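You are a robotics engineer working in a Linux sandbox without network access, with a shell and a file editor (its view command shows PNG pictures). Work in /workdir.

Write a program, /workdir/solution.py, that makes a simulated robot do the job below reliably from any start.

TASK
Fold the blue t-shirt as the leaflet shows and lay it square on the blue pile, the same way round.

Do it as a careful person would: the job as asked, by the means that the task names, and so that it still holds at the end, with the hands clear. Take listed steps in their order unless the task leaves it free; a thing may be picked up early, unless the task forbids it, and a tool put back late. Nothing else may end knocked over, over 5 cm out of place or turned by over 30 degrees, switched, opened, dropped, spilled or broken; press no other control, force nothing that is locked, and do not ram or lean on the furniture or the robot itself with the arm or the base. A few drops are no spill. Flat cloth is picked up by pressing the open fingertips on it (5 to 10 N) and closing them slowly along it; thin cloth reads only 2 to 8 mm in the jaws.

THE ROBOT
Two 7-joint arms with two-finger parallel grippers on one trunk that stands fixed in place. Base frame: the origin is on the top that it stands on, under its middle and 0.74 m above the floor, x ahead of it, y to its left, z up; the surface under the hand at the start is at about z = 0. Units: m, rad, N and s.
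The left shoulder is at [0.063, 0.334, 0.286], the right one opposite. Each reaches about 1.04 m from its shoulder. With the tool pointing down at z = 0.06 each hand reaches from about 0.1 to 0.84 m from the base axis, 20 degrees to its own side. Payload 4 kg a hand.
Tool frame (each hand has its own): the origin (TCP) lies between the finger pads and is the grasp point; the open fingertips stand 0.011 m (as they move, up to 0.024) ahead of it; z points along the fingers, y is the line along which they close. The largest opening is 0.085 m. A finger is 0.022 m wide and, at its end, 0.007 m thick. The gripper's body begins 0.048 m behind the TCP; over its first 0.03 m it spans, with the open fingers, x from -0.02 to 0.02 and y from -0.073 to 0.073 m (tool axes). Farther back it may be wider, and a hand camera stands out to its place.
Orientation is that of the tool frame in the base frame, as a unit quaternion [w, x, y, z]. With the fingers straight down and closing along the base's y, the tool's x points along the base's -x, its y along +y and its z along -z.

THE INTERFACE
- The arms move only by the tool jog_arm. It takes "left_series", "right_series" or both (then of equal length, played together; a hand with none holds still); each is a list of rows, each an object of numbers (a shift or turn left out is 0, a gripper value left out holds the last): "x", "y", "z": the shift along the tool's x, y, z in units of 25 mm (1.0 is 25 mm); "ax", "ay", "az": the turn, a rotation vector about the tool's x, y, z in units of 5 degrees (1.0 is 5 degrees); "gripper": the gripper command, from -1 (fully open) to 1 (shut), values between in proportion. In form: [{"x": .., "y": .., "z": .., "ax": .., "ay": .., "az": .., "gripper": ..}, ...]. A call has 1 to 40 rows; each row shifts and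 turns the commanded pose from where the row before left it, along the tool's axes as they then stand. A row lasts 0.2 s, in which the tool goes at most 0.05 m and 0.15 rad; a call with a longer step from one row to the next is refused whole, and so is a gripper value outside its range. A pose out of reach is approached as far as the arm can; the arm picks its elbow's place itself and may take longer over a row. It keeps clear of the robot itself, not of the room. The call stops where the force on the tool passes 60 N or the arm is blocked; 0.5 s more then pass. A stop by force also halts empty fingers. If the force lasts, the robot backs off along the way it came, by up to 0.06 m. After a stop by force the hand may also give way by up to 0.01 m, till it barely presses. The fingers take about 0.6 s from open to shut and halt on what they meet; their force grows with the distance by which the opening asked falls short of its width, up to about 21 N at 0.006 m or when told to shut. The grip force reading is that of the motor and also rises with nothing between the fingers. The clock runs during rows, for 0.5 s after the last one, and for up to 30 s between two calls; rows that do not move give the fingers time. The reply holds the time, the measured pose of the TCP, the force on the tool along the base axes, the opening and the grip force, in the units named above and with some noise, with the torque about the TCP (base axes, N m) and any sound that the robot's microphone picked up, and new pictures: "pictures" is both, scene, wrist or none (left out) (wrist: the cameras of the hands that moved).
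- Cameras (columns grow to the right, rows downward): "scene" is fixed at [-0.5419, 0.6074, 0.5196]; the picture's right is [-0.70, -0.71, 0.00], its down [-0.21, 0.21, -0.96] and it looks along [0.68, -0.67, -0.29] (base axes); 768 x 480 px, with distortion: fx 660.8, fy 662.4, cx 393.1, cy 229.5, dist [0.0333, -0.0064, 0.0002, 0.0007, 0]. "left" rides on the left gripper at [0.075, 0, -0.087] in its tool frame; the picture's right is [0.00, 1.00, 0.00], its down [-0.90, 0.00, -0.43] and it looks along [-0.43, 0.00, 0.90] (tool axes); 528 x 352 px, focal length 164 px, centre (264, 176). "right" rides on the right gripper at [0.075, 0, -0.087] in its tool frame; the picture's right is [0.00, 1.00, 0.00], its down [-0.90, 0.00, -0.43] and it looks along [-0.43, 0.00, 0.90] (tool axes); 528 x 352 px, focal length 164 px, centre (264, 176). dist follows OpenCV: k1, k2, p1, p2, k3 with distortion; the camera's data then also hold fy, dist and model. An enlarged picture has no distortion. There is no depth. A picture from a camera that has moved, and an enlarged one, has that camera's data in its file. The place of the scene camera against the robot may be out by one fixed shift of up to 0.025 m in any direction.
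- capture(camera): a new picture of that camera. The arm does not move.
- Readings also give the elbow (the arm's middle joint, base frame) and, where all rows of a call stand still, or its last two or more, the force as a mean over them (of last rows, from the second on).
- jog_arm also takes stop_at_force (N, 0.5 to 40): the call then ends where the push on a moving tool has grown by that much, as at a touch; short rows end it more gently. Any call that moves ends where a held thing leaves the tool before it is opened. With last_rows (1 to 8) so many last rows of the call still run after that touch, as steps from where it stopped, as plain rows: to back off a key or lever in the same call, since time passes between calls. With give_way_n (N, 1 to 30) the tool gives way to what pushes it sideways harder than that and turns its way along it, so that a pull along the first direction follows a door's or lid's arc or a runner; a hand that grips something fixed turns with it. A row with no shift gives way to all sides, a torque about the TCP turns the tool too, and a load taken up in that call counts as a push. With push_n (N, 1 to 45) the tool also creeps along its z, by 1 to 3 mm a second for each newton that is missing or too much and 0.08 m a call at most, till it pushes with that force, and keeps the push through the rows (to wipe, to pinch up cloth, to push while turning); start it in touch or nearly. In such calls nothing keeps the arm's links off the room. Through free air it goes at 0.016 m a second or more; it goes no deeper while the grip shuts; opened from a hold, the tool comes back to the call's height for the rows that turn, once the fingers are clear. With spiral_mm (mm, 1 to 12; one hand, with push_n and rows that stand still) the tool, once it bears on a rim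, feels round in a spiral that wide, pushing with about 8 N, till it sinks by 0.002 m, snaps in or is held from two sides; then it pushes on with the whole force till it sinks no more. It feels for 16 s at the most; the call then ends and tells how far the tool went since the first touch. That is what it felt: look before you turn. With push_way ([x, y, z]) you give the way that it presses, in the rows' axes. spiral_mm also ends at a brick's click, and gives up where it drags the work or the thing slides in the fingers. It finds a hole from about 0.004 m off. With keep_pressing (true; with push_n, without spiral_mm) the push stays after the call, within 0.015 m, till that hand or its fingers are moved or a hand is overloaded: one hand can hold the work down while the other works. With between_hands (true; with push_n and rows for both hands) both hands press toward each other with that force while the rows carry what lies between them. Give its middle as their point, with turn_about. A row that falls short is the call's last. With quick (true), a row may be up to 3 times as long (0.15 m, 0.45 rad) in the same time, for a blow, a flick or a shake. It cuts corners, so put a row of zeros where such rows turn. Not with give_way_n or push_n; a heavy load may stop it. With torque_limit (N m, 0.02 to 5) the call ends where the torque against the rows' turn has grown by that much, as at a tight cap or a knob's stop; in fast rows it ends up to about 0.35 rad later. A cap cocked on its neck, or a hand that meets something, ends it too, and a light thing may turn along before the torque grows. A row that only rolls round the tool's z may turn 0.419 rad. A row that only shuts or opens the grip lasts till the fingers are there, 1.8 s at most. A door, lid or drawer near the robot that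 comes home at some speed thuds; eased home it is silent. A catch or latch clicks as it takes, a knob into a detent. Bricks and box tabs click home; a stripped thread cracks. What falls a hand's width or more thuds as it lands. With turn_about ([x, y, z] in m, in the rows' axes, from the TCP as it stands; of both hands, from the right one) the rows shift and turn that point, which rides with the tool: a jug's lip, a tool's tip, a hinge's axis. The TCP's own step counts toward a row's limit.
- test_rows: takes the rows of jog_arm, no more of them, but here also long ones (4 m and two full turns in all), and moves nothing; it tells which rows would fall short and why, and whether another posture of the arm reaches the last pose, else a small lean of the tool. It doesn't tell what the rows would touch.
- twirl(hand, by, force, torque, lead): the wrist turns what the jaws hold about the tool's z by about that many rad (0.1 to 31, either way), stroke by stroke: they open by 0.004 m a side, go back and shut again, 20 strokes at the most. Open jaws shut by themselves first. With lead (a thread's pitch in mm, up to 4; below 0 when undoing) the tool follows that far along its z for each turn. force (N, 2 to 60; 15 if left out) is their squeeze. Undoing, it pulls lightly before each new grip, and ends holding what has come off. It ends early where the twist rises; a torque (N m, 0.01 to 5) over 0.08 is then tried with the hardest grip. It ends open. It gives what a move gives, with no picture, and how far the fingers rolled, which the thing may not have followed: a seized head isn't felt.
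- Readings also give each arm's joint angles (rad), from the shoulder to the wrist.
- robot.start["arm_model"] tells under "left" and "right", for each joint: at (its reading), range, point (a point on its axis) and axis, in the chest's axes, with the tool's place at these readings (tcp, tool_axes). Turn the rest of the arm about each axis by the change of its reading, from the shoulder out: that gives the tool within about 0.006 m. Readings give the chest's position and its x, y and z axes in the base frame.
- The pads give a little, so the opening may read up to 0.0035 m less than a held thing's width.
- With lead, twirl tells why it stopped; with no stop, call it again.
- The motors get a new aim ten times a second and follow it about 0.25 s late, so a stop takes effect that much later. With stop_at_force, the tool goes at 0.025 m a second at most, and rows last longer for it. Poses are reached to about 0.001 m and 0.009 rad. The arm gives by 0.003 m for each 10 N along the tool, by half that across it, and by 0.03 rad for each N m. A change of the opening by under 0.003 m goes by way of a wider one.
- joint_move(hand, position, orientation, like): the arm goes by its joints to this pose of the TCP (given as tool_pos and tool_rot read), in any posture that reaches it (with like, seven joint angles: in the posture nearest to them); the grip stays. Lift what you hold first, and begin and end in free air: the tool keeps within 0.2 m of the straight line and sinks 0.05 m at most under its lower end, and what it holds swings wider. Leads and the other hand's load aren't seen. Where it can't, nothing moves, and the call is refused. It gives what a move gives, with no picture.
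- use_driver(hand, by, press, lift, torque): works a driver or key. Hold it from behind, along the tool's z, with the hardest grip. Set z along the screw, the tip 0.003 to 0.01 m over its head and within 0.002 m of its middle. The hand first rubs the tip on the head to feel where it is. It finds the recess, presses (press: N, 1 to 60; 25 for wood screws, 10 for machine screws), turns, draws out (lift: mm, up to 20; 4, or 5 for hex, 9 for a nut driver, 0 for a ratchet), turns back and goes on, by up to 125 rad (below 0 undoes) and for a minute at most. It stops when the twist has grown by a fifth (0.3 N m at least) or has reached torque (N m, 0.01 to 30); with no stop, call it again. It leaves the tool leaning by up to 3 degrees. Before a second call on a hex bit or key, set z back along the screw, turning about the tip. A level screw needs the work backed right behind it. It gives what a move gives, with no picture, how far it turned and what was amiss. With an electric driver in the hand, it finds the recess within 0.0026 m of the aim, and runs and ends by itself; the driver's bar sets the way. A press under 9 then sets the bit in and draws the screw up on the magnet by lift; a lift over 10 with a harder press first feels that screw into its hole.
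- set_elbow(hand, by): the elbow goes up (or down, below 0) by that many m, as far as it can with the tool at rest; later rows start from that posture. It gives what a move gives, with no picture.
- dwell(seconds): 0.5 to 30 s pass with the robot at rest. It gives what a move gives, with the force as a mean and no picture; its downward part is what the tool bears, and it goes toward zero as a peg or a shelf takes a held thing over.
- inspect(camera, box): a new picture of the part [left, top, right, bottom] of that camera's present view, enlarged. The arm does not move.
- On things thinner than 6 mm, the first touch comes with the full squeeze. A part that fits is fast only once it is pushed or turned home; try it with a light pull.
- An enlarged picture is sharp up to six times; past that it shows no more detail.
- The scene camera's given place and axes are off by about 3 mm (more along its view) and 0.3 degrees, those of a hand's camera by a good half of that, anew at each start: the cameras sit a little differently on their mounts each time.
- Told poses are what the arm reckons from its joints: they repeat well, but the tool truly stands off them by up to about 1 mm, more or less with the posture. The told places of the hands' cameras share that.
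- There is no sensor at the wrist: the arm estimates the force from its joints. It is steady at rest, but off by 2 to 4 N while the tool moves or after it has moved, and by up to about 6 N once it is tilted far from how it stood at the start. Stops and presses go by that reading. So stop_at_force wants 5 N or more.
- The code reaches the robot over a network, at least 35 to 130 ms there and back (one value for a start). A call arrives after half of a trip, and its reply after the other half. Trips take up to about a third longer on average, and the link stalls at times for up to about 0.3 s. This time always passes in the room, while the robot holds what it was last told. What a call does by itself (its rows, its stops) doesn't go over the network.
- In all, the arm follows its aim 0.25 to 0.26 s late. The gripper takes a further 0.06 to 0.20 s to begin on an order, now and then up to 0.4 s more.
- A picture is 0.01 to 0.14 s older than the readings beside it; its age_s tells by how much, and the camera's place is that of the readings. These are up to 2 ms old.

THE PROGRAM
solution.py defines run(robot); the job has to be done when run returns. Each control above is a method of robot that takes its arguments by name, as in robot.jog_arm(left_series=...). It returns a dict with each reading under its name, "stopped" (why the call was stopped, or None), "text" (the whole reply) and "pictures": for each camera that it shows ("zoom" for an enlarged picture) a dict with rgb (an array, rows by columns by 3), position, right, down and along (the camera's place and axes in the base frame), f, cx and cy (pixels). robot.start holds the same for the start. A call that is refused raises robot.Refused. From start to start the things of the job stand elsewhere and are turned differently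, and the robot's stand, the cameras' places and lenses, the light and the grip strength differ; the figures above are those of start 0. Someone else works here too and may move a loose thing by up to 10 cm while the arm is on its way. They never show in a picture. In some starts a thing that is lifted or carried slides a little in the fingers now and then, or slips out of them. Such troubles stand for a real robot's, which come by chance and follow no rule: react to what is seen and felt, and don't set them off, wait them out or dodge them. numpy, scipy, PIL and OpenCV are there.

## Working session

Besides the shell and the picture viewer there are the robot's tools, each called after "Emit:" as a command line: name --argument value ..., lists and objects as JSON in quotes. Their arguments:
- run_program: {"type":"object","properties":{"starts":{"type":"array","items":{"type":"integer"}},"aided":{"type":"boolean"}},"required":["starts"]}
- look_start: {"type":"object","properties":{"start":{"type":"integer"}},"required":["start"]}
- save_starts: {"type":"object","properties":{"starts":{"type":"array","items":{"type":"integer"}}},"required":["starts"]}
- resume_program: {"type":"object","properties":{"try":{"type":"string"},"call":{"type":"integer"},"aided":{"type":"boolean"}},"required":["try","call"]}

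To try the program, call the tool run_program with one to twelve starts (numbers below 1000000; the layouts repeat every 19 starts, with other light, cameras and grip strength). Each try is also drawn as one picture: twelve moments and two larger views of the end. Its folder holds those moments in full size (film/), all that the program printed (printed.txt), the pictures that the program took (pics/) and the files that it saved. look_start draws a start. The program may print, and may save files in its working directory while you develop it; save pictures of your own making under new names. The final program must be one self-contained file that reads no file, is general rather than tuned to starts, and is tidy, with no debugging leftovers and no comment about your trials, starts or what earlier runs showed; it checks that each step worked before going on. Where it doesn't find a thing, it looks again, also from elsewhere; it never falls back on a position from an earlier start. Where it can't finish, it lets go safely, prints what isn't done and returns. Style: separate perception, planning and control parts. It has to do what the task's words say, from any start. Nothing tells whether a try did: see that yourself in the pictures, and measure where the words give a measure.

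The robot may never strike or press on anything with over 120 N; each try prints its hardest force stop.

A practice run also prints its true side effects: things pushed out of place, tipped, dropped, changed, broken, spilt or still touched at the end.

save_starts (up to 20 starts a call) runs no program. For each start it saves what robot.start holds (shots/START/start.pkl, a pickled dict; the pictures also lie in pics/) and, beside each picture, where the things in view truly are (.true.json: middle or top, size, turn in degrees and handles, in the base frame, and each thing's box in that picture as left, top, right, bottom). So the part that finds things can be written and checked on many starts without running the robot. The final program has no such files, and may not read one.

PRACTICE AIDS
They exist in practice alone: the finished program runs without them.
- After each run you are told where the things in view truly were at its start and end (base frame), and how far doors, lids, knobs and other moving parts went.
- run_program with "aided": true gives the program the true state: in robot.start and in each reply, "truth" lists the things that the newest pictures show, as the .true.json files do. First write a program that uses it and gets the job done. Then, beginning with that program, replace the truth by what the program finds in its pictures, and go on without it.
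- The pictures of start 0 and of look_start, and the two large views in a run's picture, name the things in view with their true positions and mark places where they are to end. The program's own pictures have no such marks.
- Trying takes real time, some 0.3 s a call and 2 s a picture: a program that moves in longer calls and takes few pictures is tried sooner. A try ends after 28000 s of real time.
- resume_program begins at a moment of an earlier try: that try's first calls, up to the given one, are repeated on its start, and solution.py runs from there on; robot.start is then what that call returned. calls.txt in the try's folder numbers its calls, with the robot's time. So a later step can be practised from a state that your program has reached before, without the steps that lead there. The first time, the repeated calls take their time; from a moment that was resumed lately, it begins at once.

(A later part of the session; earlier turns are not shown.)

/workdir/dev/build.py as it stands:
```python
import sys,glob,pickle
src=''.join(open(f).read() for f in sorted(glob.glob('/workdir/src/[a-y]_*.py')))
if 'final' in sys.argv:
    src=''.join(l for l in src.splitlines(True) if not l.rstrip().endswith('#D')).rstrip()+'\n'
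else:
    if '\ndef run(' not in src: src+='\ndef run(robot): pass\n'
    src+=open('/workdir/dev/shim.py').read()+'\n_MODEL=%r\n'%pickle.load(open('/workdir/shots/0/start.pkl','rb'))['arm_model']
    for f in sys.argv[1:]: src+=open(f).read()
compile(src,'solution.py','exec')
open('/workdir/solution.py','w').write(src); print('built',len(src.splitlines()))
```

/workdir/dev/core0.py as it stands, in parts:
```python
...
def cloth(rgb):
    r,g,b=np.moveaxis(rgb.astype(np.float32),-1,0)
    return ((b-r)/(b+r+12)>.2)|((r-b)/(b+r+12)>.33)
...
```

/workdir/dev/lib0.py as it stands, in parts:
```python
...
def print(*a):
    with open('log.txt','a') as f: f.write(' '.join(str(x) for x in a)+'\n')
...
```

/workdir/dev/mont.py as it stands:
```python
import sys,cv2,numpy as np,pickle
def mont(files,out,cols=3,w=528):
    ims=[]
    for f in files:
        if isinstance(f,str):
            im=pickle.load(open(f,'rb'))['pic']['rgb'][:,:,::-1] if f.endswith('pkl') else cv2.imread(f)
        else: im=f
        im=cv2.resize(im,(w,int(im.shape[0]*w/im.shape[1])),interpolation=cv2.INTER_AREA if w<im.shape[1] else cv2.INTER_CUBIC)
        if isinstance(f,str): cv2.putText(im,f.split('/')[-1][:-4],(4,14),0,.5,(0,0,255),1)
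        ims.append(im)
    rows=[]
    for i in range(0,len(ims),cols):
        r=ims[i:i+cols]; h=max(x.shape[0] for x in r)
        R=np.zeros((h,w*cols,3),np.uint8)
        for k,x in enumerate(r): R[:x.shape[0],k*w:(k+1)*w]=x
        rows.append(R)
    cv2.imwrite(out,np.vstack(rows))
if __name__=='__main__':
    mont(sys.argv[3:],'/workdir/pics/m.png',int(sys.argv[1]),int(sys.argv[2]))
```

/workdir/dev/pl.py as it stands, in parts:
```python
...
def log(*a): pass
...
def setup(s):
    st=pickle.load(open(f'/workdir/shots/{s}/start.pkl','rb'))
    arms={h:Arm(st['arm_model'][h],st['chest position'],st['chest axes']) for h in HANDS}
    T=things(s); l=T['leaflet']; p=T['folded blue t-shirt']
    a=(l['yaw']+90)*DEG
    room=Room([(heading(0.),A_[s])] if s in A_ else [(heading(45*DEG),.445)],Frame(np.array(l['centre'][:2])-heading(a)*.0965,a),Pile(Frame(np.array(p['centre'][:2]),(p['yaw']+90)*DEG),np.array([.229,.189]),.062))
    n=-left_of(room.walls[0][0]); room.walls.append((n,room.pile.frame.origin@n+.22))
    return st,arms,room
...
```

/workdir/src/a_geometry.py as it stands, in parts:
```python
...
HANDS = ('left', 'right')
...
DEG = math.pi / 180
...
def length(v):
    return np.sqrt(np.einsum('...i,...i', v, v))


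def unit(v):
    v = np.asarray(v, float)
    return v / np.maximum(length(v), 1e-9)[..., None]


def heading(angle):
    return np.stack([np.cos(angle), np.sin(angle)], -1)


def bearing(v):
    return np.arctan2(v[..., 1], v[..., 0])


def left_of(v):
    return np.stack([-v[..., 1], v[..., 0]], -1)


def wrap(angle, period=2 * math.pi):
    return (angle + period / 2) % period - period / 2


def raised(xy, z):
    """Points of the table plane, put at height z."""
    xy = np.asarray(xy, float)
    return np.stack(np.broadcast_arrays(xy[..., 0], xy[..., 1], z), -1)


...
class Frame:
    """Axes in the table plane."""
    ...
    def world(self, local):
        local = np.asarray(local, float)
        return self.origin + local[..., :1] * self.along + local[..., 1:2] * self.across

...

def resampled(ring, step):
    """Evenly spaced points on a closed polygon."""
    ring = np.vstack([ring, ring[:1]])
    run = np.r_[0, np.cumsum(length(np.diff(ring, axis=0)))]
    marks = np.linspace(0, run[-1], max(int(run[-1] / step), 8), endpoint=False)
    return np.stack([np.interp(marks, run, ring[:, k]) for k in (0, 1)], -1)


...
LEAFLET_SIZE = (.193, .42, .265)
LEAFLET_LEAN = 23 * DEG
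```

View /workdir/pics/m.png

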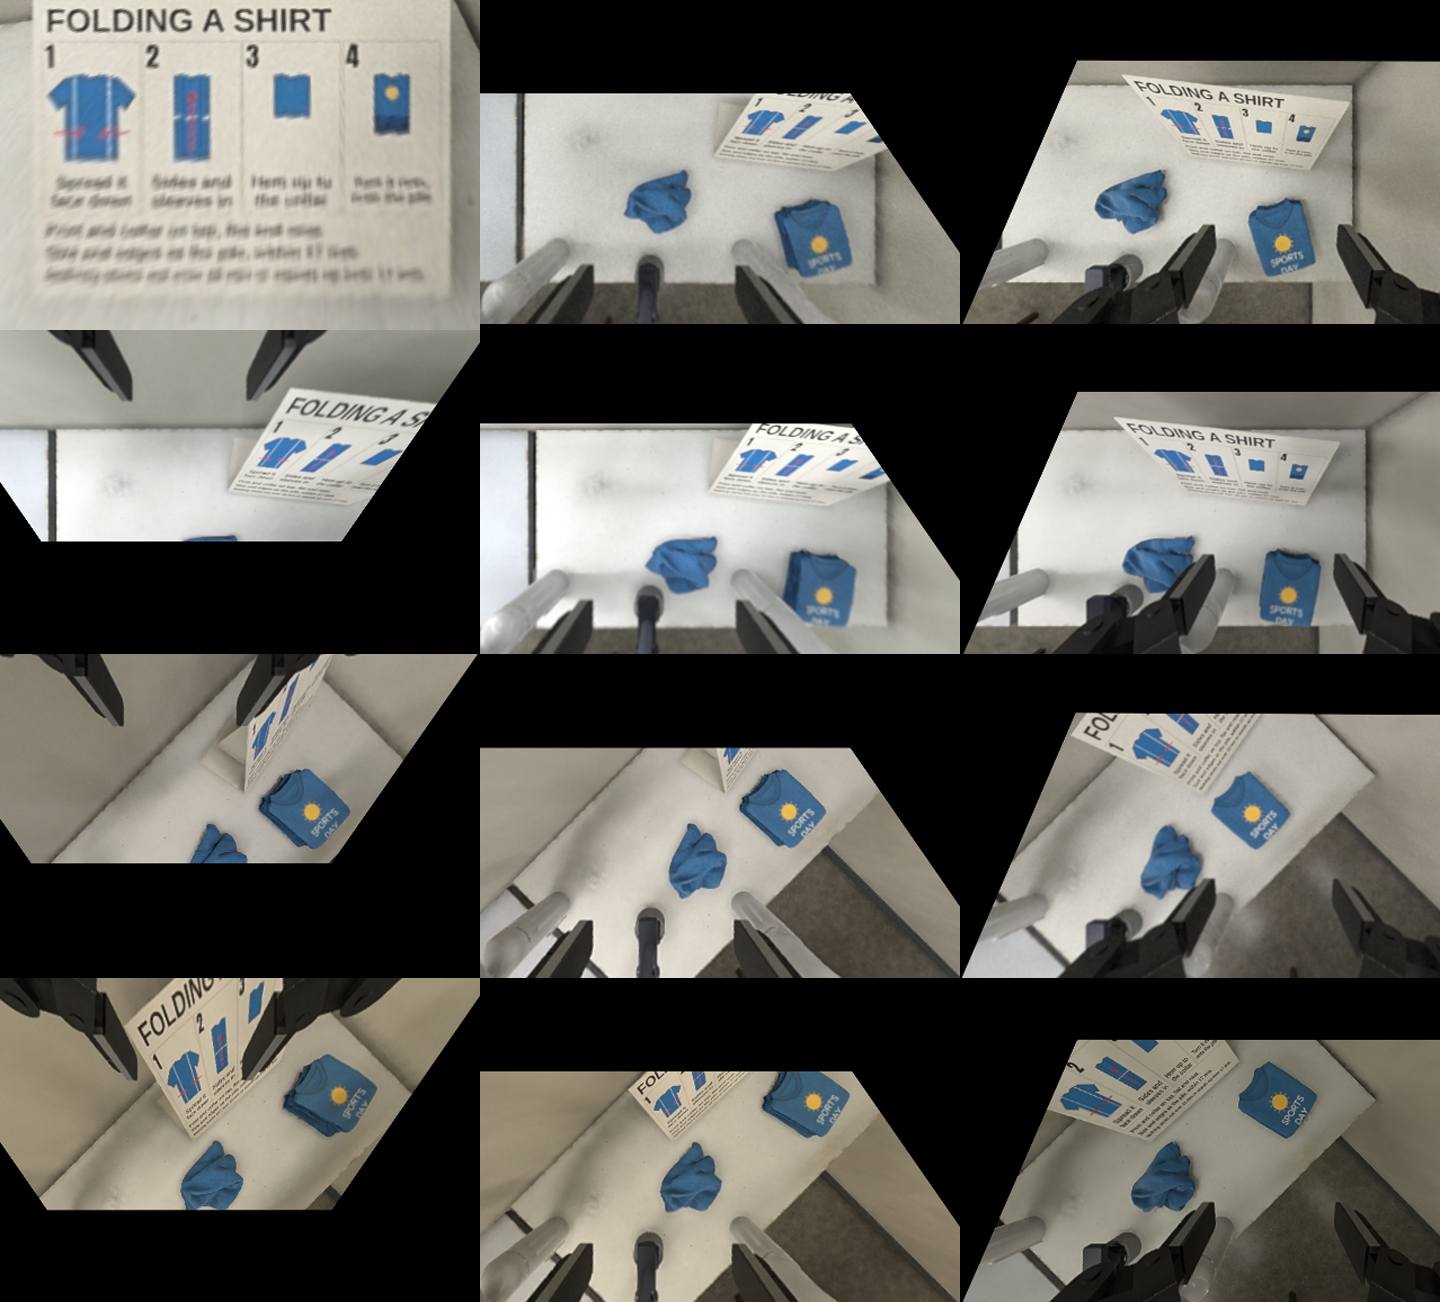

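```bash
cd /workdir; sed -i 's/^LEAFLET_LEAN = 23/LEAFLET_LEAN = 28/' src/a_geometry.py
cat > src/b1_room.py <<'E'
# ======================================================================================================================
# Perception: pictures and the room
# ======================================================================================================================

# The blue figures on the leaflet's card: from where to where up the card, and from where to where to its left.
LEAFLET_FIGURES = ((.146, .231, .12, .176), (.2, .226, .106, .192), (.146, .231, .03, .067), (.189, .231, -.07, -.034),
                   (.172, .231, -.17, -.134))
SUN_RADIUS = .022


def project(picture, points):
    offset = np.asarray(points, float) - picture['position']
    depth = np.maximum(offset @ picture['along'], 1e-4)
    return np.stack([picture['cx'] + picture['f'] * (offset @ picture['right']) / depth,
                     picture['cy'] + picture['f'] * (offset @ picture['down']) / depth], -1)


def sample(picture, layer, points):
    """A layer of a picture, read at a 2-D array of points of the room; zero outside the picture."""
    pixels = np.clip(project(picture, points) - .5, -9, 9999).astype(np.float32)
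    return cv2.remap(layer, pixels[..., 0], pixels[..., 1], cv2.INTER_LINEAR)


def colour_layers(picture):
    """How blue and how bright each pixel is against the table's white, and a layer of ones."""
    rgb = cv2.GaussianBlur(picture['rgb'].astype(np.float32), (0, 0), .6)
    palest = rgb.min(-1)
    white = np.median(rgb[palest >= np.percentile(palest, 85)], axis=0)
    rgb *= np.clip(white.mean() / white, .85, 1.18)
    red, blue = rgb[..., 0], rgb[..., 2]
    return np.dstack([(blue - red) / (blue + red + 12), rgb.mean(-1) / white.mean(), np.ones_like(red)])


class TopView:
    """A picture laid flat on a level plane, as a square of half width `reach` round `centre`."""

    def __init__(self, picture, centre, reach, height=.004, step=.0015):
        self.picture, self.height, self.step = picture, height, step
        self.corner = np.asarray(centre, float) - reach
        count = int(2 * reach / step) + 1
        self.points = self.corner + step * np.stack(np.indices((count, count)), -1)
        self.blue, self.light, seen = cv2.split(sample(picture, colour_layers(picture), raised(self.points, height)))
        self.yellow = self.blue < -.33
        self.cloth = (self.blue > .17) & (self.light > .06)
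        self.known = (seen > .999) & ~ndimage.binary_dilation(~self.cloth & (self.light < .36), iterations=2)

    def read(self, layer, points):
        cells = np.moveaxis((np.asarray(points)[..., :2] - self.corner) / self.step, -1, 0)
        return ndimage.map_coordinates(layer.astype(np.float32), cells, order=1)

    def rings(self, mask, least_area):
        """The counter-clockwise outlines of a mask's patches."""
        found = cv2.findContours(mask.astype(np.uint8), cv2.RETR_EXTERNAL, cv2.CHAIN_APPROX_NONE)[0]
        rings = [self.corner + self.step * ring[:, 0, ::-1] for ring in found]
        return [ring if area(ring) > 0 else ring[::-1] for ring in rings if abs(area(ring)) > least_area]

    def inside(self, ring):
        cells = np.round((ring - self.corner) / self.step).astype(np.int32)[:, ::-1]
        return cv2.fillPoly(np.zeros(self.cloth.shape, np.uint8), [cells], 1) > 0

    def garments(self):
        return self.rings(ndimage.binary_closing(self.cloth | self.yellow, iterations=2), .008)

    def sun(self, ring):
        """The middle of the printed sun within an outline, and the share of it that shows."""
        yellow = self.points[self.yellow & self.inside(ring)]
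        return (yellow.mean(0) if len(yellow) else None), len(yellow) * self.step ** 2 / (math.pi * SUN_RADIUS ** 2)


@dataclass
class Pile:
    """Folded shirts: the frame's first axis points to the collar, and the size is along its axes."""
    frame: Frame
    size: np.ndarray
    top: float
    sun: np.ndarray = None


def box_round(ring, angle):
    """The frame and size of the smallest rectangle round an outline, with its first axis nearest to `angle`."""
    turned = cv2.minAreaRect(ring.astype(np.float32))[2] * DEG
    frame = Frame(np.zeros(2), angle + wrap(turned - angle, math.pi / 2))
    local = frame.local(ring)
    return Frame(frame.world((local.max(0) + local.min(0)) / 2), frame.angle), np.ptp(local, axis=0)


def find_pile(picture, top=.06):
    """The most rectangular blue patch with a whole sun on it, taken to lie at the height `top`."""
    view = TopView(picture, picture['position'][:2], .6, top)
    piles = []
    for ring in view.garments():
        sun, showing = view.sun(ring)
        if not .6 < showing < 1.6:
            continue
        letters = view.points[view.inside(ring) & (view.blue < .25)]
        letters = letters[np.abs(length(letters - sun) - .058) < .018]
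        if not len(letters):
            continue
        frame, size = box_round(ring, bearing(sun - letters.mean(0)))
        if size.min() > .15 and size.max() < .32 and area(ring) > .8 * size.prod():
            piles.append((area(ring) / size.prod(), Pile(frame, size, top, sun)))
    return max(piles, key=lambda pile: pile[0])[1] if piles else None


def pile_height(sightings):
    """The height at which the rays to the pile's sun meet, from pairs of a picture and the pile found in it."""
    eyes = np.array([picture['position'] for picture, _ in sightings])
    rays = unit(np.array([raised(pile.sun, pile.top) for _, pile in sightings]) - eyes)
    across = np.eye(3) - rays[:, :, None] * rays[:, None]
    return np.linalg.solve(across.sum(0), (across @ eyes[..., None]).sum(0))[2, 0]


def find_leaflet(pictures):
    """The frame at the middle of the leaflet's front edge, facing its back, that best explains the blue figures."""
    up, side = (grid.ravel() for grid in np.meshgrid(np.arange(.13, .255, .0125), np.arange(-.195, .21, .0125)))
    figure = np.any([(up > a) & (up < b) & (side > c) & (side < d) for a, b, c, d in LEAFLET_FIGURES], axis=0)
    card = np.stack([up * math.sin(LEAFLET_LEAN), side], -1)
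    layers = []
    for picture in pictures:
        blue, light, _ = cv2.split(colour_layers(picture))
        layers.append(np.dstack([blue > .17, (np.abs(blue) < .17) & (light > .45)]).astype(np.float32))

    def scores(poses, every):
        frames = Frame(poses[:, None, :2], poses[:, 2:])
        points, inked = raised(frames.world(card[::every]), up[::every] * math.cos(LEAFLET_LEAN)), figure[::every]
        total = 0
        for picture, layer in zip(pictures, layers):
            blue, white = np.moveaxis(sample(picture, layer, points), -1, 0)
            total += (blue - white)[:, inked].mean(1) - 2 * blue[:, ~inked].mean(1)
        return total

    poses = np.array(list(itertools.product(np.arange(.15, .85, .02), np.arange(-.8, .6, .02), np.arange(-80, 81, 8) * DEG)))
    poses = poses[np.argsort(np.concatenate([scores(part, 5) for part in np.array_split(poses, 20)]))[-40:]]
    random = np.random.default_rng(0)
    for spread in (.012, .008, .005, .003, .002):
        poses = np.vstack([poses, poses.repeat(12, 0) + random.normal(0, spread, (12 * len(poses), 3)) * (1, 1, 5)])
        found = scores(poses, 1)
        poses = poses[np.argsort(found)[-30:]]
    log('leaflet', poses[-1], found.max())  #D
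    return Frame(poses[-1, :2], poses[-1, 2]) if found.max() > .6 else None


def find_walls(pictures, leaflet):
    """The table's edges behind the leaflet and past its far end, each as an outward normal and an offset."""
    points, slopes = [], []
    for picture in pictures:
        view = TopView(picture, (.3, -.2), .9, 0., .004)
        shade = np.log(ndimage.gaussian_filter(view.light, .8) + .02)
        slope = np.stack(np.gradient(shade), -1)
        plain = ndimage.binary_erosion(view.known & ~view.cloth, iterations=3) & (length(slope) > .008)
        eye, cells = leaflet.local(picture['position']), leaflet.local(view.points)
        share = cells[..., 0] / (cells[..., 0] - eye[0] + picture['position'][2] * math.tan(LEAFLET_LEAN))
        on_card = np.abs(cells[..., 1] + share * (eye[1] - cells[..., 1])) < LEAFLET_SIZE[1] / 2 + .015
        plain &= ~(on_card & (np.abs(share * picture['position'][2] / LEAFLET_SIZE[2] - .5) < .58))
        points.append(view.points[plain])
        slopes.append(slope[plain] / np.maximum(length(slope[plain]), .025)[:, None])
    points, slopes = np.vstack(points), np.vstack(slopes)
    feet = leaflet.world([(back, side * LEAFLET_SIZE[1] / 2) for back in (0, LEAFLET_SIZE[0]) for side in (-1, 1)])

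    def strongest_edge(angles):
        edges = []
        for normal in heading(angles):
            weights = np.maximum(np.abs(slopes @ normal) - 2 * np.abs(slopes @ left_of(normal)), 0)
            nearest = (feet @ normal).max() - .03
            votes, marks = np.histogram(points @ normal, np.arange(nearest, nearest + .3, .004), weights=weights)
            votes = ndimage.gaussian_filter1d(votes, 1.5)
            edges.append((votes.max(), normal, marks[votes.argmax()]))
        log('wall', *max(edges, key=lambda edge: edge[0]))  #D
        return max(edges, key=lambda edge: edge[0])[1:]

    back = strongest_edge(leaflet.angle + np.arange(-30, 30, .5) * DEG)
    far_end = np.sign(leaflet.origin @ left_of(back[0])) * math.pi / 2
    return [back, strongest_edge(bearing(back[0]) + far_end + np.zeros(1))]


E
python - <<'E'
f='/workdir/src/a_geometry.py'; s=open(f).read()
s=s.replace('''def resampled(ring''','''def area(ring):
    """The area of a closed polygon, positive if it runs counter-clockwise."""
    return (left_of(ring) * np.roll(ring, -1, 0)).sum() / 2


def resampled(ring''')
open(f,'w').write(s)
E
sed -i "s/\[a-y\]_\*.py/[a-y]*_*.py/" dev/pl.py dev/build.py
cat > dev/t4.py <<'E'
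from pl import *
import pl
pl.log=lambda *a:print('   ',*[np.round(x,3) if not isinstance(x,str) else x for x in a],end='')
for f in sorted(glob.glob('../runs/021*/*survey.pkl')):
    s=int(f.split('start')[1].split('/')[0]); d=pickle.load(open(f,'rb')); st,arms,room=setup(s%19); t=time.time()
    ps=[d['start'][h] for h in HANDS]+[d['pics'][h] for h in('left','right','pile')]
    print(s,end='');L=find_leaflet(ps); W=find_walls(ps,L); print('\n   dleaf',L.origin-room.leaflet.origin,round((L.angle-room.leaflet.angle)/DEG,1),'%.1fs'%(time.time()-t),end='')
    si=[(p,find_pile(p)) for p in ps]; print([x is not None for _,x in si],end=''); top=pile_height([x for x in si if x[1]]); P=find_pile(ps[-1],top)
    print(' top %.3f'%top,room.pile.frame.local(P.frame.origin),round(wrap(P.frame.angle-room.pile.frame.angle)/DEG,1),P.size,'sun',room.pile.frame.local(P.sun))
for s in range(19):
    st,arms,room=setup(s); ps=[st['pictures'][h] for h in HANDS]; print(s,end=''); L=find_leaflet(ps)
    if L: W=find_walls(ps,L); print('   d',L.origin-room.leaflet.origin,round((L.angle-room.leaflet.angle)/DEG,1))
E
cd dev; python t4.py
```

```text
20    leaflet [ 0.569 -0.294  0.825] 1.921    wall 478.318 [0.704 0.71 ] 0.458    wall 208.12 [ 0.71  -0.704] 1.019
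   dleaf [-0.001  0.004] 1.3 1.4s[True, True, True, True, True] top 0.054 [-0.002 -0.   ] 0.9 [0.219 0.181] sun [-0.017  0.001]Traceback (most recent call last):
  File "/workdir/dev/t4.py", line 5, in <module>
    s=int(f.split('start')[1].split('/')[0]); d=pickle.load(open(f,'rb')); st,arms,room=setup(s%19); t=time.time()
                                                                                        ~~~~~^^^^^^
  File "/workdir/dev/pl.py", line 20, in setup
    T=things(s); l=T['leaflet']; p=T['folded blue t-shirt']
                                   ~^^^^^^^^^^^^^^^^^^^^^^^
KeyError: 'folded blue t-shirt'
```

```bash
cd /workdir; python - <<'E'
f='dev/pl.py'; s=open(f).read()
s=s.replace("p=T['folded blue t-shirt']","p=T.get('folded blue t-shirt',dict(centre=[.061,-.564],yaw=-99))")
open(f,'w').write(s)
E
cd dev; python t4.py | sed 's/  */ /g'
```

```text
20 leaflet [ 0.569 -0.294 0.825] 1.921 wall 478.318 [0.704 0.71 ] 0.458 wall 208.12 [ 0.71 -0.704] 1.019
 dleaf [-0.001 0.004] 1.3 1.5s[True, True, True, True, True] top 0.054 [-0.002 -0. ] 0.9 [0.219 0.181] sun [-0.017 0.001]
22 leaflet [ 0.353 -0.409 -0.113] 2.358 wall 390.632 [1. 0.] 0.59 wall 123.149 [ 0. -1.] 0.873
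 dleaf [0.002 0.004] 0.5 1.1s[False, False, False, True, True] top 0.056 [ 0.001 -0.001] 1.3 [0.215 0.178] sun [-0.013 0.001]
24 leaflet [ 0.625 -0.379 0.98 ] 1.122 wall 579.245 [0.699 0.715] 0.459 wall 192.475 [ 0.715 -0.699] 0.993
 dleaf [0.001 0.007] 1.2 1.2s[True, True, True, True, True] top 0.059 [-0. 0.003] 1.0 [0.21 0.175] sun [-0.015 0.004]
26 leaflet [ 0.371 -0.423 -0.12 ] 2.616 wall 438.967 [ 1. -0.006] 0.663 wall 122.654 [-0.006 -1. ] 0.825
 dleaf [0.001 0.006] 0.2 1.1s[False, False, True, True, True] top 0.060 [-0.002 -0.001] 0.8 [0.213 0.177] sun [-0.016 0. ]
27 leaflet [ 0.51 -0.235 0.74 ] 2.412 wall 295.113 [0.702 0.712] 0.46 wall 158.107 [ 0.712 -0.702] 1.01
 dleaf [-0.003 0.003] -0.6 1.1s[True, True, True, True, True] top 0.054 [-0.001 0.002] 0.4 [0.218 0.18 ] sun [-0.015 0.003]
34 leaflet [ 0.647 -0.35 0.769] 0.509Traceback (most recent call last):
  File "/workdir/dev/t4.py", line 7, in <module>
    print(s,end='');L=find_leaflet(ps); W=find_walls(ps,L); print('\n   dleaf',L.origin-room.leaflet.origin,round((L.angle-room.leaflet.angle)/DEG,1),'%.1fs'%(time.time()-t),end='')
                                          ~~~~~~~~~~^^^^^^
  File "<string>", line 269, in find_walls
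AttributeError: 'NoneType' object has no attribute 'local'
```

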